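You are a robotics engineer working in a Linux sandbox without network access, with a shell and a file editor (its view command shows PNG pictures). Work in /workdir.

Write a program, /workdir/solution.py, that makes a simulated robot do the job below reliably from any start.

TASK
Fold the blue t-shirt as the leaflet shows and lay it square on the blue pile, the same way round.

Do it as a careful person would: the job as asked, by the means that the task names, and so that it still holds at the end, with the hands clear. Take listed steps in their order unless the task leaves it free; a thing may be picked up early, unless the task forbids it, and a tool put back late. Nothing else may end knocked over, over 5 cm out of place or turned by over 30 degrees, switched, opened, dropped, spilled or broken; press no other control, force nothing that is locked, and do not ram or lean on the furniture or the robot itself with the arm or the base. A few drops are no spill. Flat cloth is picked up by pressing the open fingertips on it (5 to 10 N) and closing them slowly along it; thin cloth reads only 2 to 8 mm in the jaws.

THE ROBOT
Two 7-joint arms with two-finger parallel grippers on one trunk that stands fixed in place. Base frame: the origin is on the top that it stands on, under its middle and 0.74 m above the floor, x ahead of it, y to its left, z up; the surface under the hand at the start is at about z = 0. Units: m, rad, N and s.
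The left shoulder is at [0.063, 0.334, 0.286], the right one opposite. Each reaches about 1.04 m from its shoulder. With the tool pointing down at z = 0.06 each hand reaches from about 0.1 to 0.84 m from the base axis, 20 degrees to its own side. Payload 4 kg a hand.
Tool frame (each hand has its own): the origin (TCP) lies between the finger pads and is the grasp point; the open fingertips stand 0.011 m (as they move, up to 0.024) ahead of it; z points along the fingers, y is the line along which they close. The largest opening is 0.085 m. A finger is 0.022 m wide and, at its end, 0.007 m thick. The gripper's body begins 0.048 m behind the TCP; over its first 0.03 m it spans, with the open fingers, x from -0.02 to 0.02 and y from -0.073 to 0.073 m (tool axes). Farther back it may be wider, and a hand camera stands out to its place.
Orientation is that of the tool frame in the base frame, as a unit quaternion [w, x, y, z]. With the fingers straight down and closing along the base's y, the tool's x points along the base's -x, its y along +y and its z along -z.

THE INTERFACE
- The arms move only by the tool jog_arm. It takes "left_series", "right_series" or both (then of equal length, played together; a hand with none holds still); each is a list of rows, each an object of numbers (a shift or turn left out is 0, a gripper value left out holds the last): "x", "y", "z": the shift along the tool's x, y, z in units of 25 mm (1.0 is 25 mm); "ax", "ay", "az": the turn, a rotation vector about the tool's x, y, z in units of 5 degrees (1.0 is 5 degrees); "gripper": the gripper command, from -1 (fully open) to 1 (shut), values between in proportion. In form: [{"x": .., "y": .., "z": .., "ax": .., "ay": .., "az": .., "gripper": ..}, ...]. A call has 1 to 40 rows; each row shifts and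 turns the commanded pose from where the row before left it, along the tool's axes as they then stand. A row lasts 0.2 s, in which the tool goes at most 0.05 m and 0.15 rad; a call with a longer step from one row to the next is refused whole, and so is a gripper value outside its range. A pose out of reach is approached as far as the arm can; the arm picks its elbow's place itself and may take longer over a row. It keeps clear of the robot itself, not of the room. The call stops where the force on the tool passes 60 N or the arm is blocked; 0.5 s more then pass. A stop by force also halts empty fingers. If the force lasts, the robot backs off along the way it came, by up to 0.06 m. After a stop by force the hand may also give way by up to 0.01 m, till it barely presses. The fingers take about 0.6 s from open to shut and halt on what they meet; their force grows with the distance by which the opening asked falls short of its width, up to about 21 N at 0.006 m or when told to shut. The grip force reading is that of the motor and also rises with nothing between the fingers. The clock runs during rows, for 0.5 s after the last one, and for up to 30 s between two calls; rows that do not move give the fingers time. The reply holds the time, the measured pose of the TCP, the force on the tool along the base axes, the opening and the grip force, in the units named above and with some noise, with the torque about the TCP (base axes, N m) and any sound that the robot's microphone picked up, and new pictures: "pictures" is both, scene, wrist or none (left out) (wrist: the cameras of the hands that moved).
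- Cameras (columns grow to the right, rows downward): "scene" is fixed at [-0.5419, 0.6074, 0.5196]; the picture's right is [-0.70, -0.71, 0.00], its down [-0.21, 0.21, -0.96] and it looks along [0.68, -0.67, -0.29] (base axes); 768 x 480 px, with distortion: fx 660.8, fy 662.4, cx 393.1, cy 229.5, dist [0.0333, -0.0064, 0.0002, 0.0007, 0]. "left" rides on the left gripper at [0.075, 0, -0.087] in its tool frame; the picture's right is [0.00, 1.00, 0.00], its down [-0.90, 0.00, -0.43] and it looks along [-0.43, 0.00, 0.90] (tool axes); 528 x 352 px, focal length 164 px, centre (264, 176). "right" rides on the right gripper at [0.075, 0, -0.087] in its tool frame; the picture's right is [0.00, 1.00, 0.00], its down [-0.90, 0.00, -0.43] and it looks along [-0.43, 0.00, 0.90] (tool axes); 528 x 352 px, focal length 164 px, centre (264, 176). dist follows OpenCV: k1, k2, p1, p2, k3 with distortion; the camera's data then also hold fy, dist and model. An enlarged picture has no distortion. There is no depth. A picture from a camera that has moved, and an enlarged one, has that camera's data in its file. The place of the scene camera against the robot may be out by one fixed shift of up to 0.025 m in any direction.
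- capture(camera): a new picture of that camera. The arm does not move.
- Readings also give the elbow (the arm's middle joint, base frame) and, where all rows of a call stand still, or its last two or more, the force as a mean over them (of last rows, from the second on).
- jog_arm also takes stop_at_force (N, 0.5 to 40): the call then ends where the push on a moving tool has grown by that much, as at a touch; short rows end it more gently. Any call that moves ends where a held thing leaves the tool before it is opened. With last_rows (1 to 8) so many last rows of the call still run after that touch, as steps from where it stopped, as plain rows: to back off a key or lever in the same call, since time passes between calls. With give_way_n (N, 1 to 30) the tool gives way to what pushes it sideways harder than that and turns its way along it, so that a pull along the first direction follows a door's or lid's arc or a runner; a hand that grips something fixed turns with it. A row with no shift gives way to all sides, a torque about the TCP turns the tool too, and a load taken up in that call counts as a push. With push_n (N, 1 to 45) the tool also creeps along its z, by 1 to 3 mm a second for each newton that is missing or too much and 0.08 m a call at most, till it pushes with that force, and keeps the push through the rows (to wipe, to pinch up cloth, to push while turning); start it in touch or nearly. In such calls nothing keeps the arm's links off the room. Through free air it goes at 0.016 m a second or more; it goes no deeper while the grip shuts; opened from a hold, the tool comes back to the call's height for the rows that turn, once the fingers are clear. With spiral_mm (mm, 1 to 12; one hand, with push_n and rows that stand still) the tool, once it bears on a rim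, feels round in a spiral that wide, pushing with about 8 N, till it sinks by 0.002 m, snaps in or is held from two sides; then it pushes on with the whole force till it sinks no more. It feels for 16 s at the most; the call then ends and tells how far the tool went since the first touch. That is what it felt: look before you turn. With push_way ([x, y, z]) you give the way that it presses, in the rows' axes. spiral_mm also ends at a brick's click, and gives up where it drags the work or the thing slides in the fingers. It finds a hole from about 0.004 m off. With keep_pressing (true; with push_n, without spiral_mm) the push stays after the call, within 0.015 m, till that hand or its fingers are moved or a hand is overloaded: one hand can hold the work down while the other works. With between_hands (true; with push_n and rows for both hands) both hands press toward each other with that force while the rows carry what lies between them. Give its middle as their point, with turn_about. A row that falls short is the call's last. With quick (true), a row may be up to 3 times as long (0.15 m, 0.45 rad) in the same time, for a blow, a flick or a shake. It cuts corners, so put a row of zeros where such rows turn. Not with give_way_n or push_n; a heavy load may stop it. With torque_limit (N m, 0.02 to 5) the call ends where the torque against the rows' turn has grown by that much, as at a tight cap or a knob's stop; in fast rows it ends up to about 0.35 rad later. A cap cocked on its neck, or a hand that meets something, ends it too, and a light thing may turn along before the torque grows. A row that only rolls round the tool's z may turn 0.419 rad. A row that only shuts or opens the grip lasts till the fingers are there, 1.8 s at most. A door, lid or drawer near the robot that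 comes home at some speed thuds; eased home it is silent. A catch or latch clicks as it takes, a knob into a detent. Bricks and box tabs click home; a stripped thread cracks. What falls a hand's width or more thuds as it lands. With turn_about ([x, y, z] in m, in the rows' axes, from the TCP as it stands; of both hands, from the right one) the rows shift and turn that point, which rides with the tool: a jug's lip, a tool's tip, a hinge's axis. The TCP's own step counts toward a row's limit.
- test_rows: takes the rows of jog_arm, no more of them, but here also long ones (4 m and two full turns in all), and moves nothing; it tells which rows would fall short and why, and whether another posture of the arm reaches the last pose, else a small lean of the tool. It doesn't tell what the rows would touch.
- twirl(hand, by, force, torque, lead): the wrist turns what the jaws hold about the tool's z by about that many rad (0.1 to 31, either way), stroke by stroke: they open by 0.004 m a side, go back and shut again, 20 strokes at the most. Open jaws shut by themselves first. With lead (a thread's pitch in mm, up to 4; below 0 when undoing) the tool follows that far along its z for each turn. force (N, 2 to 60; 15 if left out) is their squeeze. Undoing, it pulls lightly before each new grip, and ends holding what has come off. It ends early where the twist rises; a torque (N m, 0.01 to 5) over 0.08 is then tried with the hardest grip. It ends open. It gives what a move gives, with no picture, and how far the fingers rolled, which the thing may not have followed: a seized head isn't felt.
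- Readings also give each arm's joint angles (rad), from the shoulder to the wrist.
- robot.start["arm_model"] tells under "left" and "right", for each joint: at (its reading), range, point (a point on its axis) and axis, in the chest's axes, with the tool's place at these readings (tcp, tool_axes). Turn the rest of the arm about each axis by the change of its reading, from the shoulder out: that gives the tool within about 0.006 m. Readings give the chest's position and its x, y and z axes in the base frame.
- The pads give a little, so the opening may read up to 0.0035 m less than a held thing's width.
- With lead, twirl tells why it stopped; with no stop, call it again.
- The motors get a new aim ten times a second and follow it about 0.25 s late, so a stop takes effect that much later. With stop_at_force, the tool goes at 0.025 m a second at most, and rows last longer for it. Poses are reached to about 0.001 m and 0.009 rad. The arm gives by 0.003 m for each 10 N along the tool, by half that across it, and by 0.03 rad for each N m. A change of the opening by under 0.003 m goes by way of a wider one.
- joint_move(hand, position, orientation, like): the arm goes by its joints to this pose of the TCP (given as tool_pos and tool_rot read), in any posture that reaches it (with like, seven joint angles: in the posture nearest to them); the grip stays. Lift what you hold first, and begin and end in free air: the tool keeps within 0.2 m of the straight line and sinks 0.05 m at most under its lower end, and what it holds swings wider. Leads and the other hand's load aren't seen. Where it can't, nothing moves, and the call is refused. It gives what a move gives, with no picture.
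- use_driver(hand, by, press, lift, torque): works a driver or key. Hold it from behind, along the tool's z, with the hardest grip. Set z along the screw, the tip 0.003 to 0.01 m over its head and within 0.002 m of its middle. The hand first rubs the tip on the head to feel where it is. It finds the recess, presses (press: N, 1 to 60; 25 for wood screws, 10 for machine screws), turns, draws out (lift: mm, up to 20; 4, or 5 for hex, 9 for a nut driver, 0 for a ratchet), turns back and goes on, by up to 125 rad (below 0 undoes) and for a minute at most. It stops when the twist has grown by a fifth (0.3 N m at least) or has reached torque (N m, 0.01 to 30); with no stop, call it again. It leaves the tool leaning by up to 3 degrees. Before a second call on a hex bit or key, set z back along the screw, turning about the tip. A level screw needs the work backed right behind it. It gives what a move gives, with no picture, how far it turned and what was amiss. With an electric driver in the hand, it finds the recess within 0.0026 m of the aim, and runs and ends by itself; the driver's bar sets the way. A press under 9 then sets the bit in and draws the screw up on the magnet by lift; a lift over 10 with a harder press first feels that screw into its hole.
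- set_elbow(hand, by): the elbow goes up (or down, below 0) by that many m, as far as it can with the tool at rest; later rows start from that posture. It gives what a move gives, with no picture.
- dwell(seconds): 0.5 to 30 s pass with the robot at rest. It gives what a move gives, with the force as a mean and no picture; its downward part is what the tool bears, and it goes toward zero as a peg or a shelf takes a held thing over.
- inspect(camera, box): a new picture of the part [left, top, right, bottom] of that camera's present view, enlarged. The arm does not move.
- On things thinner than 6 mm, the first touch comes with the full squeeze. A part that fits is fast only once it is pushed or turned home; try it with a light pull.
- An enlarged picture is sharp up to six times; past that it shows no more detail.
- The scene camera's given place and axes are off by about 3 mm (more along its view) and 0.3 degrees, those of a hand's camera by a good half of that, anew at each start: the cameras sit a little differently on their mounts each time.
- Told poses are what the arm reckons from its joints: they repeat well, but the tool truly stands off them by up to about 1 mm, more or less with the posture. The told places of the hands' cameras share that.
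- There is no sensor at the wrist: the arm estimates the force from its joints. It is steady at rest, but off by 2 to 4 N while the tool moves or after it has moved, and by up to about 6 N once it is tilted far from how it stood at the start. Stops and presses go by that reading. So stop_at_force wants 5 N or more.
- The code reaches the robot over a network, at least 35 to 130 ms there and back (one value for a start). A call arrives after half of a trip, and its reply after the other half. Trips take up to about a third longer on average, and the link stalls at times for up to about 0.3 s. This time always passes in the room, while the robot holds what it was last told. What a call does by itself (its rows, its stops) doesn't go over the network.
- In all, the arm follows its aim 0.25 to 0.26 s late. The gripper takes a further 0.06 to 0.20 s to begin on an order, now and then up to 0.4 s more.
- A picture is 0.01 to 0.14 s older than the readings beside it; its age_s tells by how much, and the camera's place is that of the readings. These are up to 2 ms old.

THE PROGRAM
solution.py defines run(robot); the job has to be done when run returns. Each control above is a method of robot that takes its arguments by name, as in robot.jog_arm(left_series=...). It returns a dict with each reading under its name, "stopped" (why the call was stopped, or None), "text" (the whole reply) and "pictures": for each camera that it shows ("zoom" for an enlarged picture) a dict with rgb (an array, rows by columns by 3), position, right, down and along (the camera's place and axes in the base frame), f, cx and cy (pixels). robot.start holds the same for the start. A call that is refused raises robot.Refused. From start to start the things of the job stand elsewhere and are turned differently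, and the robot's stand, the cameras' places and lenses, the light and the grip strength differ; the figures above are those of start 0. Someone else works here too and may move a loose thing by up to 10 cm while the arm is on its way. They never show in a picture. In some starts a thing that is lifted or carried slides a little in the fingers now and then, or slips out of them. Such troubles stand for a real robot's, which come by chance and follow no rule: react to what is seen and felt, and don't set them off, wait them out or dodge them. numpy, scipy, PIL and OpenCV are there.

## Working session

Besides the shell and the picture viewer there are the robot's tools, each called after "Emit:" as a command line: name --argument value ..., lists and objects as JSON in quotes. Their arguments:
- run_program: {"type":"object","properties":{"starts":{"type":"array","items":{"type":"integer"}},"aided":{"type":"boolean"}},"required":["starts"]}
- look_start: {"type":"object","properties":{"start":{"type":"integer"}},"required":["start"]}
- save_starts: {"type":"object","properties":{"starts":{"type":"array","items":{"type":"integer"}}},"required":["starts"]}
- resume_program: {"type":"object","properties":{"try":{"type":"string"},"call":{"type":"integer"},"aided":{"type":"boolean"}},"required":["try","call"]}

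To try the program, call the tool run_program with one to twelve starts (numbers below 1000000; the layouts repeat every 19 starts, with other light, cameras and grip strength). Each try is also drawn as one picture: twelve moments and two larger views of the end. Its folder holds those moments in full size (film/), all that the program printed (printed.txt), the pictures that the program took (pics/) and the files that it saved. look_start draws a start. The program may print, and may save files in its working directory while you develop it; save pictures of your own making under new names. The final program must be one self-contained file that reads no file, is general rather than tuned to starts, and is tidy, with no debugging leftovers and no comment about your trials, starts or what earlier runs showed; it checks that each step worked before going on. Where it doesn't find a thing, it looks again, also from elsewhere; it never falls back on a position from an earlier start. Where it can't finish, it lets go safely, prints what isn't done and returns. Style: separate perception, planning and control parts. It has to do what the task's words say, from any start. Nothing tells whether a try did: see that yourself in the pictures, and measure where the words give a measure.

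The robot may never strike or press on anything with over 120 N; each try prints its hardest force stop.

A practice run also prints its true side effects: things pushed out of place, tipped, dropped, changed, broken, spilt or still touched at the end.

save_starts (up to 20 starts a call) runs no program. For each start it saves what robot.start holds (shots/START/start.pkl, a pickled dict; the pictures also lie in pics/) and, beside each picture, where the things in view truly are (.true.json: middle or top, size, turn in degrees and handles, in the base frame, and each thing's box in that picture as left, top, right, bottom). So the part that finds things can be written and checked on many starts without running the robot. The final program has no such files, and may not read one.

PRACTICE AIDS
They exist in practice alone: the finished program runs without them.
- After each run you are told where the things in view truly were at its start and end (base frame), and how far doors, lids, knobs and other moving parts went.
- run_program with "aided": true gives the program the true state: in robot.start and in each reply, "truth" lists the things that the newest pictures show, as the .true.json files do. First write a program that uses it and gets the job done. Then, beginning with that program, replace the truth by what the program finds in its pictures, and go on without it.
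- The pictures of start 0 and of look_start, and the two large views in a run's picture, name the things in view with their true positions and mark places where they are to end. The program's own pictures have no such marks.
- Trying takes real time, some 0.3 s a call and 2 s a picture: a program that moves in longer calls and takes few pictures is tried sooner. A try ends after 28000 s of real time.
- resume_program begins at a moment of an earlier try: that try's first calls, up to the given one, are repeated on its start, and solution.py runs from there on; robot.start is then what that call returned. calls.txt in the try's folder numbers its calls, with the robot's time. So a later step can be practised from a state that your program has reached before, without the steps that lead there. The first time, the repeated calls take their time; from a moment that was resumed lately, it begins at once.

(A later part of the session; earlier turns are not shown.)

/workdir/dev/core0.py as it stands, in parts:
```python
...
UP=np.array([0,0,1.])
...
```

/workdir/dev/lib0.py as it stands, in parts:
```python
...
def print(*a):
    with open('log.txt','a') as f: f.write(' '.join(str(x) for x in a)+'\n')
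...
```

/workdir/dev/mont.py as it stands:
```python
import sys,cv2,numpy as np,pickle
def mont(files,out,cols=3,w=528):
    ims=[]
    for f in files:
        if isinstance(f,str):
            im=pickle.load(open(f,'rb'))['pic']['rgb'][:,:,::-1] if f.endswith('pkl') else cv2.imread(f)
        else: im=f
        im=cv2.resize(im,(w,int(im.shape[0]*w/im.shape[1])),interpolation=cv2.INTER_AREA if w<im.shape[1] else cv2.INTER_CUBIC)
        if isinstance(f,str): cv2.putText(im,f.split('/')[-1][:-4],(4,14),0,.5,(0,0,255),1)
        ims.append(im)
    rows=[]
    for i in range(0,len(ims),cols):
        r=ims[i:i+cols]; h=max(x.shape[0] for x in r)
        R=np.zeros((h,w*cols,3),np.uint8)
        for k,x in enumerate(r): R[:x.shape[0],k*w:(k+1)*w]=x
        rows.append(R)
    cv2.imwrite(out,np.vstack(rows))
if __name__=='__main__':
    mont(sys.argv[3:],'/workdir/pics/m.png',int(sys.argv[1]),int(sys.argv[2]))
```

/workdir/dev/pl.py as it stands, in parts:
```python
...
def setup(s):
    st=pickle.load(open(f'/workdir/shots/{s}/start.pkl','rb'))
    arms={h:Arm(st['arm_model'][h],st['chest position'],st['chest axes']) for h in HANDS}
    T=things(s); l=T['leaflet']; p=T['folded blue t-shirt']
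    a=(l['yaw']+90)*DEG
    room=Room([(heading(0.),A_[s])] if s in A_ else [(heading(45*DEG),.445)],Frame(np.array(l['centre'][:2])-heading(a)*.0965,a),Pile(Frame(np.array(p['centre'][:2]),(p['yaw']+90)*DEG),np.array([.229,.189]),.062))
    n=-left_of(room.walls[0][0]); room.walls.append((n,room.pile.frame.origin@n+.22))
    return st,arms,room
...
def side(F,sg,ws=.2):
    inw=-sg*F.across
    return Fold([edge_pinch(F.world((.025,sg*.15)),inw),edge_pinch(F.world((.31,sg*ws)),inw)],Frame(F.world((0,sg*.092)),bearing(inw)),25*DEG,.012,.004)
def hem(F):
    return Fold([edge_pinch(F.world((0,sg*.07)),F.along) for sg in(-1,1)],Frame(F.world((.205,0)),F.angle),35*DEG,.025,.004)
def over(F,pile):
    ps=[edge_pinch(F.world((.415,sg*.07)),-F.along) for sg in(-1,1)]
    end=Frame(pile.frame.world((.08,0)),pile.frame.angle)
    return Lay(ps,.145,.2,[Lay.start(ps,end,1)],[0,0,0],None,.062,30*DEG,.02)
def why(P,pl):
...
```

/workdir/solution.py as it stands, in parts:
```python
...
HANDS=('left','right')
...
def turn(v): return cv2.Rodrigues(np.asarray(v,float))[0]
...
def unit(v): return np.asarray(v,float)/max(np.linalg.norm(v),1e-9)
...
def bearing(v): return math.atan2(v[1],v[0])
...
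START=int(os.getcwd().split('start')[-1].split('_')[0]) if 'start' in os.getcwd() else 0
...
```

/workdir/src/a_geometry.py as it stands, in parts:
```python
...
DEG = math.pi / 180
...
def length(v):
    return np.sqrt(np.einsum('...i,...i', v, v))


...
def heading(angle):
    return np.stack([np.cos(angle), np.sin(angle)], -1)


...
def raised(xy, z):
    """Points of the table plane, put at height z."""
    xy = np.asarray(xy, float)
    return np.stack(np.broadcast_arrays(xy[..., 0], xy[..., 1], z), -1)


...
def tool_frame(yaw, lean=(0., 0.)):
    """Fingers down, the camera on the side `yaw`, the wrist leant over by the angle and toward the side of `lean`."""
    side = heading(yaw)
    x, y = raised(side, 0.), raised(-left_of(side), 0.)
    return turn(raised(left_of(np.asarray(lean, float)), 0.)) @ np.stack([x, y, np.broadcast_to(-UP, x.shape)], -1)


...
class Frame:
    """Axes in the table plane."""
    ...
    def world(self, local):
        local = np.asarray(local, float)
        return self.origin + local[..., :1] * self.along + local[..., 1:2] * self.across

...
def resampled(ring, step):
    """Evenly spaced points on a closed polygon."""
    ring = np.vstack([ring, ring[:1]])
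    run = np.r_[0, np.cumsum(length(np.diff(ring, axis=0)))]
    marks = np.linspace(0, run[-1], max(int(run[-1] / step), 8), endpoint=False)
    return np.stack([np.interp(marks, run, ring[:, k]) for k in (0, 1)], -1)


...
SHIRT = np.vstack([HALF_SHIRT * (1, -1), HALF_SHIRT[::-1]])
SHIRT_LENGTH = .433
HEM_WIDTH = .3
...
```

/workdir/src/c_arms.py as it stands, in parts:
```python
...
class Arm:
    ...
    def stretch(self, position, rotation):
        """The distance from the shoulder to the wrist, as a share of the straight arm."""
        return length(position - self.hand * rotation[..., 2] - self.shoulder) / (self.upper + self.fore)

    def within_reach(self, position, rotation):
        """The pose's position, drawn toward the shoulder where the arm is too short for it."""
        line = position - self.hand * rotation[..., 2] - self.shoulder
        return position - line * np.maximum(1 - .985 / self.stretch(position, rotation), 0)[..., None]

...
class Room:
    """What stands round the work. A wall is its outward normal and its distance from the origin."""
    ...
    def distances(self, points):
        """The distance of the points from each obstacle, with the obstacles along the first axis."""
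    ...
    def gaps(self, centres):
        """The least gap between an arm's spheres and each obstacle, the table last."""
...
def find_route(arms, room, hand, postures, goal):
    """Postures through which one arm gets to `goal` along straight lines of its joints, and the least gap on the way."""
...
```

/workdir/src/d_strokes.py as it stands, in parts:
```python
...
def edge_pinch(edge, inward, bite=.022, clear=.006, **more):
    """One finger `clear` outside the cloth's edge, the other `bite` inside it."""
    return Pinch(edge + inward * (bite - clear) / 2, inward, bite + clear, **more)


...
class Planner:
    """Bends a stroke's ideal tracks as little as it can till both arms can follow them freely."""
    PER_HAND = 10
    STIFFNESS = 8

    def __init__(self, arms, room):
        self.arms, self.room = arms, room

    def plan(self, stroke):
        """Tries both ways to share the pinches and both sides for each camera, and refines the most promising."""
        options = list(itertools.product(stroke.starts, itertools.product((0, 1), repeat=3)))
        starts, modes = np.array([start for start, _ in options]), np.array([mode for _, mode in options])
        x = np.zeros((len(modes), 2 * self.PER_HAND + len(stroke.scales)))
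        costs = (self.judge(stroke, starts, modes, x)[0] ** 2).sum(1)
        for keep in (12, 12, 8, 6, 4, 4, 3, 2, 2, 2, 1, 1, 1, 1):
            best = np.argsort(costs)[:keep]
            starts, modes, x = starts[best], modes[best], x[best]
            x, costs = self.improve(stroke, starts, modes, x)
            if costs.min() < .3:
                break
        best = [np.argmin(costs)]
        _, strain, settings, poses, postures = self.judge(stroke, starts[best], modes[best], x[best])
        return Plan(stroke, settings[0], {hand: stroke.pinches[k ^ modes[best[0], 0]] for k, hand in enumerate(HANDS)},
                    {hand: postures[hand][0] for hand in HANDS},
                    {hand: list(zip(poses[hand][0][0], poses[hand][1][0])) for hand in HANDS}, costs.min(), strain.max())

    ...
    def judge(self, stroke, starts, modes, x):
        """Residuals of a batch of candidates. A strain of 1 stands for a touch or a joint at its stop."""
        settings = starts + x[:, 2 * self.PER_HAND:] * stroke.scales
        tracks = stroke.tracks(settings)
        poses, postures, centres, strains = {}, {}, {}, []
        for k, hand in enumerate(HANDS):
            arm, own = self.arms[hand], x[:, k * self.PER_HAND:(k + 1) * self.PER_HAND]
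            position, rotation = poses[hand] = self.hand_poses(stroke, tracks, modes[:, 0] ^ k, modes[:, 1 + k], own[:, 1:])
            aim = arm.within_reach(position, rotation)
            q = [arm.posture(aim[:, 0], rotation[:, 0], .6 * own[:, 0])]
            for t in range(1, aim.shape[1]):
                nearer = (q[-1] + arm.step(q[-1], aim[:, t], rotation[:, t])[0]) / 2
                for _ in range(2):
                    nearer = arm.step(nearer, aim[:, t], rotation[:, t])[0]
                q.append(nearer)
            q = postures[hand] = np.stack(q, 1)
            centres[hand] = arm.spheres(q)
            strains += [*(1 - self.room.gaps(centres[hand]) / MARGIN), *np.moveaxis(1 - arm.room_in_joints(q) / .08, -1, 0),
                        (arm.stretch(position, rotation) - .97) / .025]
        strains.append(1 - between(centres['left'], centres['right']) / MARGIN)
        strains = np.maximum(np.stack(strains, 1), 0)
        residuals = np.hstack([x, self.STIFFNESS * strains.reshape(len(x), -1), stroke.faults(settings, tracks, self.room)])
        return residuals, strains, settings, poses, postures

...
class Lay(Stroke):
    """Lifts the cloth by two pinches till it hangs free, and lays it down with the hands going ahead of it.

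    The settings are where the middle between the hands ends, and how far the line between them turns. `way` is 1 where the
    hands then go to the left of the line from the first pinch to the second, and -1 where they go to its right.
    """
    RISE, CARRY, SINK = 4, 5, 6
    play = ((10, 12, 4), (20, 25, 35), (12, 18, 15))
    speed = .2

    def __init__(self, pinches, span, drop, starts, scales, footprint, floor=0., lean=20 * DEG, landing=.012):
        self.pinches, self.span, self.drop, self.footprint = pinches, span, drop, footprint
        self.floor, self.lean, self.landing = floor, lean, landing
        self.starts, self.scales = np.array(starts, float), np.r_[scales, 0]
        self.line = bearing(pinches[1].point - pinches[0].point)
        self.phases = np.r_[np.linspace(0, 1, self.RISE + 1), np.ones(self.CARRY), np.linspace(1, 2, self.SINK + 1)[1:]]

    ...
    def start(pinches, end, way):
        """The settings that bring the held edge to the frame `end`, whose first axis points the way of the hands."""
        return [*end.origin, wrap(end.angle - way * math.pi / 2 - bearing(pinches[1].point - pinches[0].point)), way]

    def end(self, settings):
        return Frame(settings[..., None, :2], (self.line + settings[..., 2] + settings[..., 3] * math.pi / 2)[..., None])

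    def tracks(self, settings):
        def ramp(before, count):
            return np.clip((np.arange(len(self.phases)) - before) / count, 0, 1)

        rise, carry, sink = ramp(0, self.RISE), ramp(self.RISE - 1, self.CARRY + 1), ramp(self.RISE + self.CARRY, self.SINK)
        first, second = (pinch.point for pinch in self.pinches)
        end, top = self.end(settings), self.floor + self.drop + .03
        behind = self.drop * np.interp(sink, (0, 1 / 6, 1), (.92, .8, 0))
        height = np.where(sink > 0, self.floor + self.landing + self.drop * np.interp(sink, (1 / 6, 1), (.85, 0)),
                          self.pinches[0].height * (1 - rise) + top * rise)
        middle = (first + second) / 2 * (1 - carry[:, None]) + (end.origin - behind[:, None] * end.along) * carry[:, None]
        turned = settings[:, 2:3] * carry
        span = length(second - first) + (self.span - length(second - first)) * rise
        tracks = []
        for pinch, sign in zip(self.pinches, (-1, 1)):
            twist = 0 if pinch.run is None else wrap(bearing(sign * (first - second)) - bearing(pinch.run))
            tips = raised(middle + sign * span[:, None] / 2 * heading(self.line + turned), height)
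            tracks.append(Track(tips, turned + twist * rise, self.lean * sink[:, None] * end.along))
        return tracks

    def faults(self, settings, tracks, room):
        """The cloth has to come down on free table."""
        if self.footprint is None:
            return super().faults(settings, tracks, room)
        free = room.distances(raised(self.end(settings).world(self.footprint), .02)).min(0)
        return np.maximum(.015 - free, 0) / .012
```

```bash
cd /workdir; python - <<'E'
import re
f='src/d_strokes.py'; s=open(f).read()
s=s.replace("""    PER_HAND = 10
    STIFFNESS = 8

    def __init__(self, arms, room):
        self.arms, self.room = arms, room
""","""    PER_HAND = 10
    # For each round of the search: how many options stay in it, and how hard strains count.
    ROUNDS = ((16, .7), (12, .7), (10, .7), (8, 1.5), (6, 1.5), (5, 1.5), (4, 3), (4, 3), (3, 3), (2, 6), (2, 6), (2, 6), (1, 6))

    def __init__(self, arms, room):
        self.arms, self.room, self.stiffness = arms, room, 1.
""")
s=s.replace("""        costs = (self.judge(stroke, starts, modes, x)[0] ** 2).sum(1)
        for keep in (12, 12, 8, 6, 4, 4, 3, 2, 2, 2, 1, 1, 1, 1):
            best = np.argsort(costs)[:keep]
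""","""        self.stiffness = self.ROUNDS[0][1]
        costs = (self.judge(stroke, starts, modes, x)[0] ** 2).sum(1)
        for staying, self.stiffness in self.ROUNDS:
            best = np.argsort(costs)[:staying]
""")
s=s.replace("""            if costs.min() < .3:
                break
""","").replace("self.STIFFNESS","self.stiffness")
s=s.replace("""    The settings are where the middle between the hands ends, and how far the line between them turns. `way` is 1 where the
    hands then go to the left of the line from the first pinch to the second, and -1 where they go to its right.
""","""    The settings are where the middle between the hands ends, how far the line between them turns, the way of the hands (1 to
    the left of the line from the first pinch to the second, -1 to its right) and the detour that they make in carrying.
""")
s=s.replace("np.r_[scales, 0]","np.r_[scales, 0, .12, .12]").replace("pinches[0].point)), way]","pinches[0].point)), way, 0, 0]")
s=s.replace("""        turned = settings[:, 2:3] * carry
""","""        middle = middle + settings[:, None, 4:] * np.sin(math.pi * carry)[:, None]
        turned = settings[:, 2:3] * carry
""").replace("RISE, CARRY, SINK = 4, 5, 6","RISE, CARRY, SINK = 4, 7, 6")
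s=s[:s.index('        """The cloth has to come down on free table."""')]+'''        """The cloth has to hang clear of everything and to come down on free table."""
        carried = slice(self.RISE, self.RISE + self.CARRY + 1)
        first, second = (track.tips[:, carried] for track in tracks)
        hanging = np.concatenate([first + share * (second - first) - self.drop * UP for share in (0, .5, 1)], 1)
        faults = [(.025 - room.distances(hanging).min(0)) / .04]
        if self.footprint is not None:
            faults.append((.015 - room.distances(raised(self.end(settings).world(self.footprint), .02)).min(0)) / .015)
        return np.maximum(np.hstack(faults), 0)


def roomiest_place(room, angle):
    """The frame, turned by `angle`, in which the spread shirt and the hands that fold it have the most room."""
    x, y = np.meshgrid(np.arange(.1, .45, .01), np.arange(-.25, .25, .01))
    frames = Frame(np.stack([x.ravel(), y.ravel()], -1)[:, None] - SHIRT_LENGTH / 2 * heading(angle), angle)
    pinches = frames.world([(s, sign * w) for sign in (-1, 1) for s, w in ((.02, .14), (.31, .19), (.41, .07), (0, .07))])
    cloth = np.maximum(.02 - room.distances(raised(frames.world(resampled(SHIRT, .05)), .02)).min(0), 0) / .02
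    hands = np.maximum(.1 - room.distances(raised(pinches, .1)).min(0), 0) / .04
    columns = np.array([start[:2] for start, _, _ in TRUNK[-4::2]])
    cramped = np.maximum(.27 - length(pinches[:, :, None] - columns).min(-1), 0) / .06
    costs = (np.hstack([cloth, hands, cramped]) ** 2).sum(1)
    return Frame(frames.origin[costs.argmin(), 0], angle), costs.min()


'''
open(f,'w').write(s)
E
cat > dev/t2.py <<'E'
from pl import *
for s in map(int,sys.argv[1:]):
  st,arms,room=setup(s); P=Planner(arms,room)
  for ang in (75,90,105,120,135,160,180,210,240,255,270,285,300):
    F,c=roomiest_place(room,ang*DEG); o=[]
    if c<25:
      for n,S in(('s+',side(F,1)),('s-',side(F,-1)),('hem',hem(F)),('over',over(F,room.pile))):
        pl=P.plan(S); o.append('%s %5.1f/%.1f'%(n,pl.cost,pl.strain))
      if not pl.safe: o.append(why(P,pl)[:90])
    print(s,'%3d'%ang,F.world((.216,0)),'%.1f'%c,*o,flush=True)
E
cd dev; export OMP_NUM_THREADS=1; (python t2.py 8 11 > /tmp/o1 &  python t2.py 1 7 > /tmp/o2; wait); cat /tmp/o1 /tmp/o2
```

```text
8  75 [0.24 0.03] 11.5 s+   1.8/0.0 s-  16.9/0.4 hem  45.4/0.1 over  94.2/0.7 l:wall07@1 l:q6 0.03@5 l:q7 0.07@12 l:far0.975@12 r:trunk12@8 r:q6 0.06@12 arms14@1
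8  90 [0.24 0.01] 12.7 s+  26.3/0.6 s-   5.0/0.1 hem  31.9/0.1 over  34.6/0.4
8 105 [ 0.13 -0.25] 13.2 s+   6.6/0.0 s-   5.4/0.0 hem 464.2/2.6 over  47.7/0.7 l:wall019@7 l:q6 0.07@5 l:q7 0.07@12 l:far0.972@12 r:trunk5@1 r:q4 0.05@2 r:q7 0.08@1
8 120 [ 0.25 -0.16] 11.5 s+   2.3/0.0 s-   3.5/0.1 hem  32.8/0.5 over  44.5/0.6
8 135 [ 0.1  -0.25] 12.2 s+   3.6/0.0 s-   2.9/0.0 hem 587.6/2.8 over 628.3/2.8 l:trunk-15@1 l:q7 0.08@18 r:trunk-36@6 r:q4 0.06@2 r:q6 0.07@19 arms8@1
8 160 [ 0.1  -0.06] 12.8 s+ 347.4/2.1 s- 986.7/2.9 hem 107.1/0.7 over 2443.0/3.7 l:trunk-21@4 l:leaf11@18 l:pile16@18 l:q6 -0.05@5 l:far1.024@12 r:trunk5@1 arms-55@5
8 180 [0.101 0.   ] 12.8 s+ 1063.6/3.6 s- 1146.2/3.7 hem  48.4/0.5 over 560.2/2.2 l:trunk-25@3 l:wall010@6 l:leaf16@18 l:pile17@18 l:q4 0.02@4 l:far1.015@12 r:trunk1@1 arms
8 210 [ 0.1  -0.25] 14.4 s+ 619.0/2.2 s-  76.8/0.8 hem 266.6/2.1 over 838.1/2.6 l:trunk10@5 l:wall015@19 l:q7 0.07@18 l:far1.013@12 r:trunk9@4 r:q1 0.06@5 r:q4 0.00@1 r:q
8 240 [0.18 0.02] 20.6 s+  12.8/0.3 s- 1156.7/3.0 hem  42.4/0.4 over  14.6/0.1
8 255 [ 0.24 -0.06] 13.1 s+   1.9/0.0 s-  13.6/0.4 hem  28.7/0.3 over   7.6/0.1
8 270 [ 0.23  -0.099] 17.1 s+   4.9/0.0 s-   9.3/0.1 hem  17.8/0.1 over  17.0/0.3
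8 285 [ 0.29 -0.25] 18.5 s+   7.1/0.1 s-   9.4/0.0 hem  28.9/0.0 over  39.1/0.6
8 300 [ 0.26 -0.25] 11.8 s+  13.3/0.3 s-   5.2/0.0 hem  31.3/0.1 over  76.8/0.7 l:trunk13@4 l:wall019@19 l:far0.983@12 r:pile6@1 r:q4 0.07@4 arms11@4
11  75 [0.33 0.04] 3.6 s+   2.4/0.0 s-   8.6/0.1 hem   5.2/0.0 over 485.0/1.7 l:trunk-15@14 l:wall02@5 l:q7 0.06@19 l:far0.992@12 r:trunk14@8 r:wall116@18 r:far0.980@4 
11  90 [0.35 0.02] 2.3 s+   0.9/0.0 s-  27.9/0.5 hem   1.3/0.0 over 348.9/1.6 l:trunk-12@14 l:wall010@5 l:q7 0.07@4 l:far0.983@12 r:leaf15@18 arms-1@12
11 105 [0.35 0.03] 1.9 s+   0.3/0.0 s-   6.7/0.1 hem   0.9/0.0 over 2106.1/3.3 l:trunk-45@11 l:q7 0.05@4 l:far0.990@12 r:trunk-16@10 r:q4 0.06@18 r:q6 0.07@12 arms-45@16
11 120 [ 0.32 -0.07] 1.9 s+   0.6/0.0 s-   3.1/0.1 hem  10.6/0.1 over 1042.6/3.6 l:trunk-52@11 l:wall014@4 l:q6 0.05@5 l:far0.985@12 r:trunk13@9 r:q1 0.08@19 r:q7 0.06@19 
11 135 [ 0.31 -0.02] 3.0 s+   0.0/0.0 s-   1.9/0.0 hem  16.8/0.2 over 1036.4/2.6 l:trunk-28@14 l:q4 0.05@2 l:far0.986@12 r:trunk13@1 r:wall119@19 r:q7 0.06@1 arms-32@15
11 160 [0.31 0.06] 6.9 s+   0.2/0.0 s-   0.7/0.0 hem  44.2/0.7 over 1131.2/2.5 l:trunk-31@14 l:q4 0.02@3 l:q7 0.06@7 l:far0.983@12 r:trunk-9@1 r:wall117@19 r:q7 0.04@1 a
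11 180 [0.31 0.  ] 4.3 s+   0.1/0.0 s-   0.1/0.0 hem  15.2/0.2 over 988.1/2.1 l:trunk-23@11 l:leaf11@18 l:pile16@18 l:q4 0.06@2 l:q7 0.08@1 l:far0.992@12 r:trunk-11@9 r
11 210 [ 0.3  -0.03] 5.4 s+   0.3/0.0 s-   0.0/0.0 hem  30.3/0.2 over 204.9/1.4 l:trunk-8@13 l:far0.985@12 r:wall120@19 r:q4 0.07@1 arms15@2
11 240 [0.32 0.08] 1.8 s+   3.1/0.1 s-   0.6/0.0 hem   9.7/0.1 over 174.8/1.4 l:trunk-9@13 l:far0.983@12 r:wall120@19 arms18@1
11 255 [ 0.35 -0.03] 1.9 s+   6.7/0.1 s-   0.3/0.0 hem   2.7/0.1 over 241.9/1.5 l:trunk-9@14 l:far0.985@12 r:wall119@19 arms13@1
11 270 [ 0.35  -0.019] 2.3 s+  27.9/0.5 s-   0.9/0.0 hem   2.0/0.0 over 174.0/1.4 l:trunk-9@13 l:far0.982@12 r:wall120@19 arms18@1
11 285 [ 0.33 -0.04] 3.6 s+   8.6/0.1 s-   2.4/0.0 hem   5.6/0.0 over 187.0/1.4 l:trunk-9@13 l:far0.982@12 r:wall016@0 r:wall120@19 arms10@1
11 300 [ 0.34 -0.01] 3.5 s+   7.8/0.1 s-   1.3/0.1 hem   6.6/0.0 over 188.9/1.5 l:trunk-10@13 l:far0.983@12 r:wall016@1 r:wall119@19 arms10@1
1  75 [ 0.27 -0.  ] 9.5 s+   1.8/0.0 s-   2.9/0.0 hem  34.6/0.1 over  24.9/0.2
1  90 [ 0.27 -0.  ] 11.1 s+   8.5/0.2 s-   4.7/0.1 hem  29.5/0.2 over  10.4/0.1
1 105 [0.23 0.05] 19.7 s+  23.6/0.5 s-  26.3/0.3 hem  38.5/0.1 over  15.5/0.1
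1 120 [ 0.25 -0.1 ] 19.7 s+   5.9/0.2 s-  96.9/1.3 hem 233.3/1.3 over  37.6/0.5
1 135 [ 0.15 -0.02] 12.4 s+ 679.4/3.0 s-  35.4/0.5 hem 457.9/2.6 over  55.3/0.6
1 160 [ 0.11 -0.06] 12.1 s+ 287.0/1.8 s- 989.5/2.8 hem 108.1/0.8 over 124.6/1.1 l:trunk8@1 l:q4 0.06@2 l:q7 0.08@6 l:far0.971@12 r:trunk-2@3 r:wall117@12 r:q6 0.07@12 r:q
1 180 [0.101 0.   ] 12.5 s+ 1077.4/3.6 s- 1086.0/3.6 hem  39.0/0.4 over  51.3/0.2
1 210 [ 0.15 -0.01] 12.8 s+  31.8/0.4 s- 571.9/2.9 hem 585.1/2.1 over 258.5/1.5 l:trunk-9@4 l:wall013@19 l:leaf9@18 l:far0.977@14 r:wall118@13 r:q4 0.05@1 r:q6 0.06@12 ar
1 240 [ 0.29 -0.06] 12.8 s+  36.1/0.3 s-  70.5/1.0 hem  19.1/0.3 over   3.1/0.0
1 255 [ 0.25 -0.06] 11.8 s+   1.5/0.1 s-  14.4/0.5 hem  15.4/0.1 over   4.3/0.0
1 270 [ 0.21  -0.049] 15.5 s+  24.4/0.7 s-   5.2/0.0 hem  19.0/0.1 over   5.9/0.0
1 285 [ 0.23 -0.02] 12.0 s+   5.3/0.0 s-   2.0/0.0 hem   5.2/0.0 over   2.0/0.0
1 300 [0.25 0.  ] 11.8 s+   3.5/0.1 s-   3.1/0.2 hem  15.3/0.2 over  27.3/0.7 l:q7 0.08@19 l:far0.970@12 r:wall120@19 r:leaf5@1 arms18@0
7  75 [0.34 0.07] 3.8 s+   3.0/0.0 s-   4.7/0.1 hem   6.5/0.0 over 449.0/1.3 l:trunk-6@14 l:wall06@4 l:leaf13@18 l:q6 0.03@5 l:far1.001@12 r:trunk15@8 arms-1@12
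7  90 [0.36 0.07] 2.5 s+   1.2/0.0 s-  13.1/0.3 hem   4.5/0.1 over 233.6/1.3 l:trunk-5@13 l:wall013@4 l:leaf17@18 l:pile17@18 l:q6 0.07@5 l:far0.987@12 r:trunk19@8 arm
7 105 [0.36 0.05] 1.5 s+   0.0/0.0 s-   2.9/0.1 hem   1.2/0.0 over 138.7/1.4 l:trunk-7@14 l:q6 0.05@5 l:far0.979@12 r:wall119@18 arms17@12
7 120 [0.35 0.07] 4.2 s+   6.7/0.2 s-   6.0/0.1 hem  10.3/0.2 over 109.2/1.2 l:trunk-4@14 l:q6 0.07@5 l:far0.975@12 arms19@1
7 135 [ 0.29 -0.01] 5.2 s+   0.2/0.0 s-   0.0/0.0 hem  41.4/0.7 over 109.1/1.1 l:trunk-3@13 l:q4 0.08@1 l:q6 0.08@6 l:far0.978@12 r:trunk15@1 r:q7 0.07@18 arms15@1
7 160 [0.32 0.06] 5.2 s+   0.1/0.0 s-   0.2/0.0 hem  25.6/0.1 over  97.2/0.8 l:trunk5@13 l:wall020@7 l:q4 0.06@1 l:far0.977@12 r:trunk11@1 arms15@1
7 180 [0.33 0.  ] 2.5 s+   0.0/0.0 s-   0.0/0.0 hem  32.2/0.4 over  69.2/0.9 l:trunk2@13 l:q4 0.06@1 l:far0.978@12 r:wall119@12 r:q4 0.07@1 arms16@2
7 210 [ 0.31 -0.03] 3.9 s+   0.0/0.0 s-   0.0/0.0 hem  30.6/0.4 over  66.8/0.8 l:trunk5@13 l:far0.979@12 r:q4 0.07@2
7 240 [0.33 0.08] 1.0 s+   1.0/0.0 s-   0.3/0.0 hem   8.6/0.1 over  59.7/0.9 l:trunk2@13 l:pile17@18 l:far0.976@14 r:wall121@12 arms20@1
7 255 [0.36 0.12] 1.2 s+   2.9/0.1 s-   1.9/0.0 hem   4.8/0.0 over  61.0/0.9 l:trunk3@13 l:q4 0.08@4 l:far0.979@12 r:wall121@12 arms19@1
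7 270 [0.37  0.231] 3.0 s+  27.8/0.5 s-   2.5/0.0 hem  16.4/0.1 over  42.0/0.4
7 285 [0.36 0.01] 4.2 s+  13.4/0.1 s-   1.0/0.0 hem   9.2/0.1 over  60.2/0.8 l:trunk5@13 l:far0.978@12 r:wall020@0 r:leaf19@1 arms20@1
7 300 [0.33 0.  ] 3.6 s+   0.9/0.0 s-   0.5/0.0 hem   6.1/0.1 over  60.8/0.8 l:trunk4@13 l:far0.978@12 r:wall019@0 r:wall121@12 arms19@1
```

```bash
cd /workdir; python - <<'E'
f='src/d_strokes.py'; s=open(f).read()
s=s.replace("(arm.stretch(position, rotation) - .97) / .025]","(arm.stretch(position, rotation) - .982) / .02]")
s=s.replace("frames.world(resampled(SHIRT, .05))","frames.world(SHIRT_SPOTS)")
open(f,'w').write(s)
f='src/c_arms.py'; s=open(f).read()
s=s.replace("1 - .985 /","1 - .992 /")
open(f,'w').write(s)
f='src/a_geometry.py'; s=open(f).read()
s=s.replace("SHIRT_LENGTH =","SHIRT_SPOTS = np.vstack([resampled(SHIRT, .05), list(itertools.product(np.arange(.06, .4, .075), (-.08, 0, .08)))])\nSHIRT_LENGTH =")
open(f,'w').write(s)
f='dev/pl.py'; s=open(f).read()
s=s.replace("[0,0,0],None","[.008,.008,.04],None").replace(">.968",">.98")
open(f,'w').write(s)
E
cat > dev/t2.py <<'E'
from pl import *
def hemlay(F,G,faceup):
    ps=[edge_pinch(G.world((0,sg*.135)),G.along,run=-sg*G.across) for sg in(-1,1)]
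    end=Frame(F.world((.022,0)),F.angle+math.pi)
    s0=Lay.start(ps,end,-1 if faceup else 1); ss=[s0]
    if abs(s0[2])>2: s1=list(s0); s1[2]-=np.sign(s0[2])*2*math.pi; ss.append(s1)
    return Lay(ps,.27,.42,ss,[.006,.006,.03],None)
for s in map(int,sys.argv[1:]):
  st,arms,room=setup(s); P=Planner(arms,room)
  for ang in (75,90,105,240,255,270,285,300):
    F,c=roomiest_place(room,ang*DEG); o=[]
    if c<30:
      for n,S in(('s+',side(F,1)),('s-',side(F,-1)),('hem',hem(F)),('lay',hemlay(F,F,0)),('layF',hemlay(F,F,1)),('over',over(F,room.pile))):
        pl=P.plan(S); o.append('%s %4.0f/%.1f'%(n,pl.cost,pl.strain))
      o.append((pl.settings-S.starts[0])[:3])
    print(s,'%3d'%ang,F.world((.216,0)).round(2),'%.0f'%c,*o,flush=True)
E
cd dev; export OMP_NUM_THREADS=1; (python t2.py 8 11 5 > /tmp/o1 &  python t2.py 1 10 14 > /tmp/o2; wait); cat /tmp/o1 /tmp/o2
```

```text
8  75 [0.24 0.03] 12 s+    2/0.0 s-   17/0.4 hem   41/0.2 lay    3/0.1 layF   69/1.1 over   75/0.6 [-0.005  0.01  -0.046]
8  90 [0.24 0.01] 13 s+   26/0.6 s-    5/0.1 hem   32/0.1 lay    2/0.0 layF   13/0.4 over   31/0.3 [-0.003  0.006 -0.025]
8 105 [ 0.15 -0.25] 17 s+    6/0.0 s-    5/0.0 hem  218/1.7 lay  137/1.0 layF  565/1.6 over  139/1.7 [-0.     0.001 -0.002]
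8 240 [0.18 0.02] 21 s+   13/0.3 s- 1157/3.0 hem   42/0.4 lay   13/0.2 layF   24/0.2 over   47/0.5 [-0.011  0.02  -0.025]
8 255 [ 0.24 -0.06] 13 s+    2/0.0 s-   14/0.4 hem   29/0.1 lay    4/0.1 layF    8/0.2 over    8/0.2 [-0.001  0.001 -0.   ]
8 270 [ 0.23 -0.1 ] 17 s+    5/0.0 s-    9/0.1 hem   18/0.2 lay    5/0.2 layF   53/0.5 over   13/0.1 [-0.001  0.002 -0.004]
8 285 [ 0.29 -0.25] 18 s+    7/0.1 s-    9/0.0 hem   27/0.0 lay    9/0.2 layF  904/3.4 over   41/0.6 [-0.002  0.004 -0.01 ]
8 300 [ 0.26 -0.25] 12 s+   13/0.3 s-    5/0.0 hem   28/0.1 lay    8/0.1 layF  467/2.3 over   49/0.3 [-0.013  0.024 -0.045]
11  75 [0.33 0.04] 4 s+    2/0.0 s-    9/0.1 hem    5/0.0 lay    1/0.0 layF   39/0.6 over  221/1.2 [ 0.03  -0.015 -0.069]
11  90 [0.35 0.02] 2 s+    1/0.0 s-   28/0.5 hem    1/0.0 lay    1/0.0 layF    2/0.0 over  123/0.8 [ 0.04  -0.008 -0.125]
11 105 [0.35 0.03] 2 s+    0/0.0 s-    7/0.1 hem    1/0.0 lay    1/0.0 layF    3/0.1 over 1355/3.8 [ 0.001 -0.001  0.027]
11 240 [0.32 0.08] 2 s+    3/0.1 s-    1/0.0 hem   10/0.1 lay    3/0.1 layF   28/0.2 over   36/0.2 [ 0.029 -0.018 -0.012]
11 255 [ 0.35 -0.03] 2 s+    7/0.1 s-    0/0.0 hem    2/0.1 lay    1/0.0 layF    3/0.1 over   36/0.3 [ 0.029 -0.019 -0.011]
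11 270 [ 0.35 -0.02] 2 s+   28/0.5 s-    1/0.0 hem    2/0.0 lay    1/0.0 layF    3/0.1 over   36/0.2 [ 0.028 -0.022 -0.   ]
11 285 [ 0.33 -0.04] 4 s+    9/0.1 s-    2/0.0 hem    5/0.0 lay    1/0.0 layF   32/0.5 over   37/0.3 [ 0.028 -0.014 -0.015]
11 300 [ 0.34 -0.01] 3 s+    8/0.1 s-    1/0.1 hem    6/0.0 lay    0/0.0 layF   61/0.8 over   42/0.2 [ 0.03  -0.013 -0.025]
5  75 [ 0.27 -0.  ] 9 s+    2/0.0 s-    3/0.0 hem   34/0.1 lay    3/0.1 layF   77/1.3 over   34/0.5 [-0.001  0.003 -0.015]
5  90 [0.27 0.01] 11 s+    6/0.1 s-    6/0.1 hem   39/0.2 lay    6/0.2 layF   91/1.0 over   14/0.1 [-0.     0.    -0.003]
5 105 [0.26 0.03] 15 s+   74/1.3 s-   21/0.3 hem   35/0.1 lay    2/0.0 layF    8/0.2 over   14/0.2 [-0.001  0.001 -0.004]
5 240 [ 0.3  -0.07] 11 s+   20/0.5 s-   39/0.8 hem   18/0.2 lay   17/0.1 layF   35/0.3 over    2/0.0 [-0.     0.    -0.001]
5 255 [ 0.27 -0.06] 10 s+   13/0.2 s-    6/0.3 hem   12/0.1 lay   12/0.1 layF   15/0.1 over    2/0.1 [-0.  0.  0.]
5 270 [ 0.26 -0.05] 10 s+    4/0.1 s-    4/0.1 hem   12/0.1 lay    5/0.0 layF   10/0.1 over    3/0.2 [-0.     0.     0.002]
5 285 [ 0.28 -0.04] 8 s+    6/0.1 s-    1/0.0 hem    7/0.0 lay    3/0.0 layF   18/0.3 over    3/0.1 [-0.     0.    -0.001]
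5 300 [ 0.29 -0.01] 7 s+    9/0.2 s-   16/0.6 hem   10/0.1 lay    5/0.1 layF   28/0.5 over    3/0.1 [-0.     0.    -0.002]
1  75 [ 0.27 -0.  ] 10 s+    2/0.0 s-    3/0.0 hem   35/0.1 lay    3/0.1 layF   79/0.9 over   24/0.3 [-0.001  0.002 -0.01 ]
1  90 [ 0.27 -0.  ] 11 s+    8/0.2 s-    5/0.1 hem   30/0.2 lay    4/0.1 layF   27/0.5 over   10/0.1 [-0.001  0.001 -0.002]
1 105 [0.23 0.05] 20 s+   24/0.5 s-   26/0.3 hem   46/0.1 lay   12/0.3 layF   89/1.1 over   19/0.2 [-0.001  0.001  0.005]
1 240 [ 0.29 -0.06] 13 s+   36/0.3 s-   70/1.0 hem   19/0.3 lay   18/0.2 layF   30/0.3 over    3/0.0 [-0.001  0.001  0.005]
1 255 [ 0.25 -0.06] 12 s+    1/0.1 s-   14/0.5 hem   19/0.1 lay    6/0.0 layF    7/0.1 over    4/0.1 [-0.001  0.     0.006]
1 270 [ 0.21 -0.05] 16 s+   24/0.7 s-    5/0.0 hem   19/0.1 lay    2/0.1 layF   12/0.3 over    6/0.1 [-0.001  0.001  0.007]
1 285 [ 0.23 -0.02] 12 s+    5/0.0 s-    2/0.0 hem    5/0.0 lay    2/0.1 layF   24/0.7 over    2/0.0 [-0.001  0.001  0.005]
1 300 [0.25 0.  ] 12 s+    3/0.1 s-    3/0.2 hem   17/0.3 lay   15/0.4 layF   16/0.3 over   27/0.7 [-0.001  0.001  0.005]
10  75 [0.38 0.12] 3 s+    6/0.0 s-    8/0.1 hem   11/0.0 lay    3/0.1 layF   60/0.9 over  160/0.8 [ 0.03  -0.003 -0.106]
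10  90 [0.39 0.1 ] 2 s+    2/0.0 s-   13/0.3 hem    7/0.1 lay    1/0.0 layF    5/0.0 over   87/0.6 [ 0.01  -0.004 -0.006]
10 105 [0.39 0.09] 2 s+    0/0.0 s-    3/0.1 hem    4/0.1 lay    2/0.1 layF    5/0.1 over   63/0.7 [ 0.007 -0.006 -0.002]
10 240 [0.34 0.08] 0 s+    0/0.0 s-    0/0.0 hem    8/0.0 lay    3/0.0 layF   33/0.2 over  570/2.1 [ 0.007 -0.013  0.053]
10 255 [0.38 0.13] 0 s+    0/0.0 s-    1/0.0 hem    7/0.0 lay    7/0.0 layF  122/1.0 over   27/0.2 [ 0.009 -0.01   0.012]
10 270 [0.39 0.23] 2 s+   13/0.3 s-    2/0.0 hem   14/0.1 lay   16/0.1 layF  343/1.7 over   30/0.4 [ 0.013 -0.01   0.009]
10 285 [0.39 0.06] 5 s+   14/0.1 s-    2/0.0 hem   15/0.1 lay    1/0.0 layF   10/0.1 over   41/0.4 [ 0.018 -0.008  0.029]
10 300 [0.36 0.04] 5 s+    1/0.0 s-    1/0.0 hem   27/0.2 lay    1/0.0 layF   51/0.9 over   68/0.5 [ 0.028 -0.009 -0.012]
14  75 [ 0.28 -0.01] 9 s+    2/0.0 s-    5/0.1 hem   28/0.2 lay    3/0.1 layF   47/0.8 over   41/0.3 [-0.003  0.009 -0.041]
14  90 [0.25 0.01] 13 s+   21/0.4 s-   40/0.8 hem   33/0.1 lay   13/0.4 layF   58/0.8 over   22/0.1 [-0.001  0.008 -0.045]
14 105 [ 0.27 -0.17] 12 s+    5/0.0 s-    4/0.1 hem  114/1.5 lay   15/0.3 layF  147/0.8 over   13/0.1 [ 0.     0.002 -0.022]
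14 240 [ 0.28 -0.08] 12 s+    6/0.2 s-   28/0.7 hem   13/0.0 lay    6/0.1 layF    9/0.1 over    5/0.1 [-0.     0.001 -0.001]
14 255 [ 0.23 -0.07] 16 s+    4/0.2 s-    7/0.3 hem   44/0.2 lay    3/0.1 layF    5/0.1 over    9/0.1 [-0.     0.001 -0.001]
14 270 [ 0.21 -0.03] 17 s+   11/0.2 s-    6/0.0 hem   22/0.1 lay    2/0.0 layF    7/0.0 over    5/0.1 [-0.     0.001 -0.004]
14 285 [ 0.23 -0.02] 12 s+    5/0.0 s-    2/0.0 hem    5/0.0 lay    3/0.1 layF   23/0.7 over   11/0.2 [-0.001  0.001 -0.003]
14 300 [0.25 0.01] 13 s+    5/0.2 s-    1/0.1 hem   29/0.3 lay   11/0.2 layF    7/0.1 over   44/0.8 [-0.     0.001 -0.005]
```

```bash
cd /workdir
cat > src/e_control.py <<'E'
# ======================================================================================================================
# Control
# ======================================================================================================================

WIDEST = .085
ROW_TIME, ROW_SHIFT, ROW_TURN = .2, .025, 5 * DEG
# Where the hands wait. From there the left camera overlooks the table in front of the robot.
REST = {'left': (np.array([.3, -.03, .52]), tool_frame(0.)),
        'right': (np.array([.3, -.52, .48]), tool_frame(0., (-10 * DEG, 0.)))}


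class Trouble(Exception):
    """A step did not work as it should."""


def tip_ahead(gap):
    """How far the fingertips stand ahead of the TCP; they swing back on their links as they open."""
    return TIP - .05715 * (.9947 - math.sqrt(1 - (gap / .1143 - .103) ** 2))


class Body:
    """The robot's arms, fingers and cameras."""

    def __init__(self, robot):
        self.robot, self.reading = robot, robot.start
        self.arms = {hand: Arm(robot.start['arm_model'][hand], robot.start['chest position'], robot.start['chest axes'])
                     for hand in HANDS}
        self.room = Room()
        self.aims = {hand: self.pose(hand) for hand in HANDS}
        self.gaps = {hand: self.gap(hand) for hand in HANDS}

    def pose(self, hand):
        quaternion = np.roll(self.reading[hand + '_tool_rot'], -1)
        return np.array(self.reading[hand + '_tool_pos']), Rotation.from_quat(quaternion).as_matrix()

    def gap(self, hand):
        return self.reading[hand + '_finger_gap']

    def postures(self):
        return {hand: np.array(self.reading[hand + '_joint angles']) for hand in HANDS}

    def picture(self, hand, box=None):
        reply = self.robot.capture(camera=hand) if box is None else self.robot.inspect(camera=hand, box=box)
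        return next(iter(reply['pictures'].values()))

    def play(self, paths, speed=.15, gaps=None, **options):
        """Moves the hands together through lists of poses; on the way their fingers go to `gaps`."""
        rows = {hand: [] for hand in paths}
        for poses in zip(*paths.values()):
            legs = [(position - self.aims[hand][0], Rotation.from_matrix(self.aims[hand][1].T @ rotation).as_rotvec())
                    for hand, (position, rotation) in zip(paths, poses)]
            count = max(math.ceil(max(length(shift) / (speed * ROW_TIME), length(spin) / .14, 1)) for shift, spin in legs)
            for hand, pose, (shift, spin) in zip(paths, poses, legs):
                for k in range(count):
                    axes = self.aims[hand][1] @ turn(spin * k / count)
                    row = np.r_[shift @ axes / ROW_SHIFT, spin / ROW_TURN] / count
                    rows[hand].append(dict(zip(('x', 'y', 'z', 'ax', 'ay', 'az'), row.tolist())))
                self.aims[hand] = pose
        for hand, gap in (gaps or {}).items():
            for row, opening in zip(rows[hand], np.linspace(self.gaps[hand], gap, len(rows[hand]) + 1)[1:]):
                row['gripper'] = float(np.clip(1 - 2 * opening / WIDEST, -1, 1))
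            self.gaps[hand] = gap
        for first in range(0, max(map(len, rows.values())), 40):
            self.reading = self.robot.jog_arm(**{hand + '_series': rows[hand][first:first + 40] for hand in rows}, **options)
            short = max(length(self.pose(hand)[0] - self.aims[hand][0]) for hand in rows)
            if self.reading['stopped']:
                break
        if self.reading['stopped'] or short > .02:
            self.aims.update({hand: self.pose(hand) for hand in rows})
            raise Trouble(self.reading['stopped'] or 'a hand fell short of its way')

    def set_fingers(self, gaps):
        self.play({hand: [self.aims[hand]] for hand in gaps}, gaps=gaps)

    def swing(self, hand, posture, splits=2):
        """Takes an arm to a posture by its joints, in shorter legs where the robot refuses the whole."""
        position, rotation = self.arms[hand].pose(posture)
        try:
            self.reading = self.robot.joint_move(hand=hand, position=position.tolist(), like=posture.tolist(),
                                                 orientation=np.roll(Rotation.from_matrix(rotation).as_quat(), 1).tolist())
        except self.robot.Refused as refusal:
            if not splits:
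                raise Trouble(f'the {hand} arm cannot get there: {refusal}') from refusal
            self.swing(hand, (self.postures()[hand] + posture) / 2, splits - 1)
            self.swing(hand, posture, splits - 1)
        self.aims[hand] = self.pose(hand)
        if self.reading['stopped']:
            raise Trouble(self.reading['stopped'])

    def travel(self, goals):
        """Takes the empty hands to postures, one after the other, in the order that leaves the most room."""
        choices = []
        for order in itertools.permutations(goals):
            postures, legs, least = self.postures(), [], .03
            for hand in order:
                if np.abs(goals[hand] - postures[hand]).max() > .08:
                    route, gap = find_route(self.arms, self.room, hand, postures, goals[hand])
                    legs += [(hand, posture) for posture in route]
                    postures[hand], least = goals[hand], min(least, gap)
            choices.append((least, legs))
        least, legs = max(choices, key=lambda choice: choice[0] - .002 * len(choice[1]))
        log('travel', [hand for hand, _ in legs], 'gap', least)  #D
        if least < -.005:
            raise Trouble('the arms have no free way')
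        for hand, posture in legs:
            self.swing(hand, posture)

    def travel_to(self, poses):
        self.travel({hand: self.arms[hand].posture(position[None], rotation[None], np.zeros(1))[0]
                     for hand, (position, rotation) in poses.items()})

    def rest(self):
        self.travel_to(REST)


E
cat > dev/shim.py <<'E'


# ---- dev shim ----
import os as _os, pickle as _pickle, time as _time, traceback as _tb
_T0 = _time.time()
_S = dict(n=0, calls=0, truth={}, clock=0)
try: START = int(_os.getcwd().split('start')[-1].split('_')[0])
except Exception: START = 0
K = START // 19
def _fmt(x):
    if isinstance(x, (np.ndarray, float, np.floating)): return str(np.round(np.asarray(x, float), 3).tolist())
    return str(x)
def log(*a):
    with open('log.txt', 'a') as f: f.write('[%d t%.0f r%.0f] ' % (_S['calls'], _S['clock'], _time.time() - _T0) + ' '.join(map(_fmt, a)) + '\n')
def keep(name, **what):
    _S['n'] += 1
    what['truth'] = dict(_S['truth'])
    _pickle.dump(what, open('%03d_%s.pkl' % (_S['n'], name), 'wb'))
    t = _S['truth'].get('blue t-shirt')
    log('KEEP', _S['n'], name, *(('open', t.get('lies_open'), 'top', t['top_z']) if t else ()))
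class _Robot:
    def __init__(s, r):
        s.r = r; s.Refused = r.Refused; s.start = dict(r.start); s.resumed = 'arm_model' not in s.start
        if 'left_tool_pos' not in s.start: s.start.update(r.dwell(seconds=.5)); _S['calls'] += 1
        if s.resumed:
            s.start['arm_model'] = _MODEL
        s.see(s.start)
    def see(s, rep):
        for t in rep.get('truth') or []:
            if t['name'].startswith('folded') and t['centre'][2] < .045: continue
            _S['truth'][t['name']] = t
        _S['clock'] = rep.get('clock', _S['clock'])
    def __getattr__(s, name):
        def call(**k):
            _S['calls'] += 1
            try: rep = getattr(s.r, name)(**k)
            except s.Refused as e:
                log('REFUSED', name, e); raise
            s.see(rep)
            if 'left_tool_pos' in rep and name not in ('capture', 'inspect'):
                log('  .', name[:3], *['%s %s F%s g%.1f' % (h[0], np.round(rep[h + '_tool_pos'], 3).tolist(), np.round(rep[h + '_wrist_force']).astype(int).tolist(), rep[h + '_finger_gap'] * 1000) for h in HANDS])
                for line in rep.get('text', '').split('\n'):
                    if not line.startswith(('clock', 'left_', 'right_', 'chest', 'left joints', 'right joints', 'head pan')): log('   |', line)
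            return rep
        return call
_run = run
def run(robot):
    robot = _Robot(robot)
    try: (experiment if 'experiment' in globals() else _run)(robot)
    except Exception: log('CRASH', _tb.format_exc())
    log('END')
E
cat > dev/build.py <<'E'
import sys,glob,pickle
src=''.join(open(f).read() for f in sorted(glob.glob('/workdir/src/[a-y]_*.py')))
if 'final' in sys.argv:
    src=''.join(l for l in src.splitlines(True) if not l.rstrip().endswith('#D')).rstrip()+'\n'
else:
    if '\ndef run(' not in src: src+='\ndef run(robot): pass\n'
    src+=open('/workdir/dev/shim.py').read()+'\n_MODEL=%r\n'%pickle.load(open('/workdir/shots/0/start.pkl','rb'))['arm_model']
    for f in sys.argv[1:]: src+=open(f).read()
compile(src,'solution.py','exec')
open('/workdir/solution.py','w').write(src); print('built',len(src.splitlines()))
E
cat > dev/x_survey.py <<'E'
def experiment(robot):
    b=Body(robot); b.rest()
    pics={h:b.picture(h) for h in HANDS}
    pics['zoom']=b.picture('left',[150,40,420,220])
    b.picture('scene')
    p=np.array(_S['truth']['folded blue t-shirt']['centre'][:2]); out=unit(p-(.06,-.33))
    b.travel_to({'right':(raised(p-.06*out,.36),tool_frame(bearing(out)))})
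    pics['pile']=b.picture('right')
    keep('survey',pics=pics,start=robot.start['pictures'])
E
python dev/build.py dev/x_survey.py
```

```text
built 741
```

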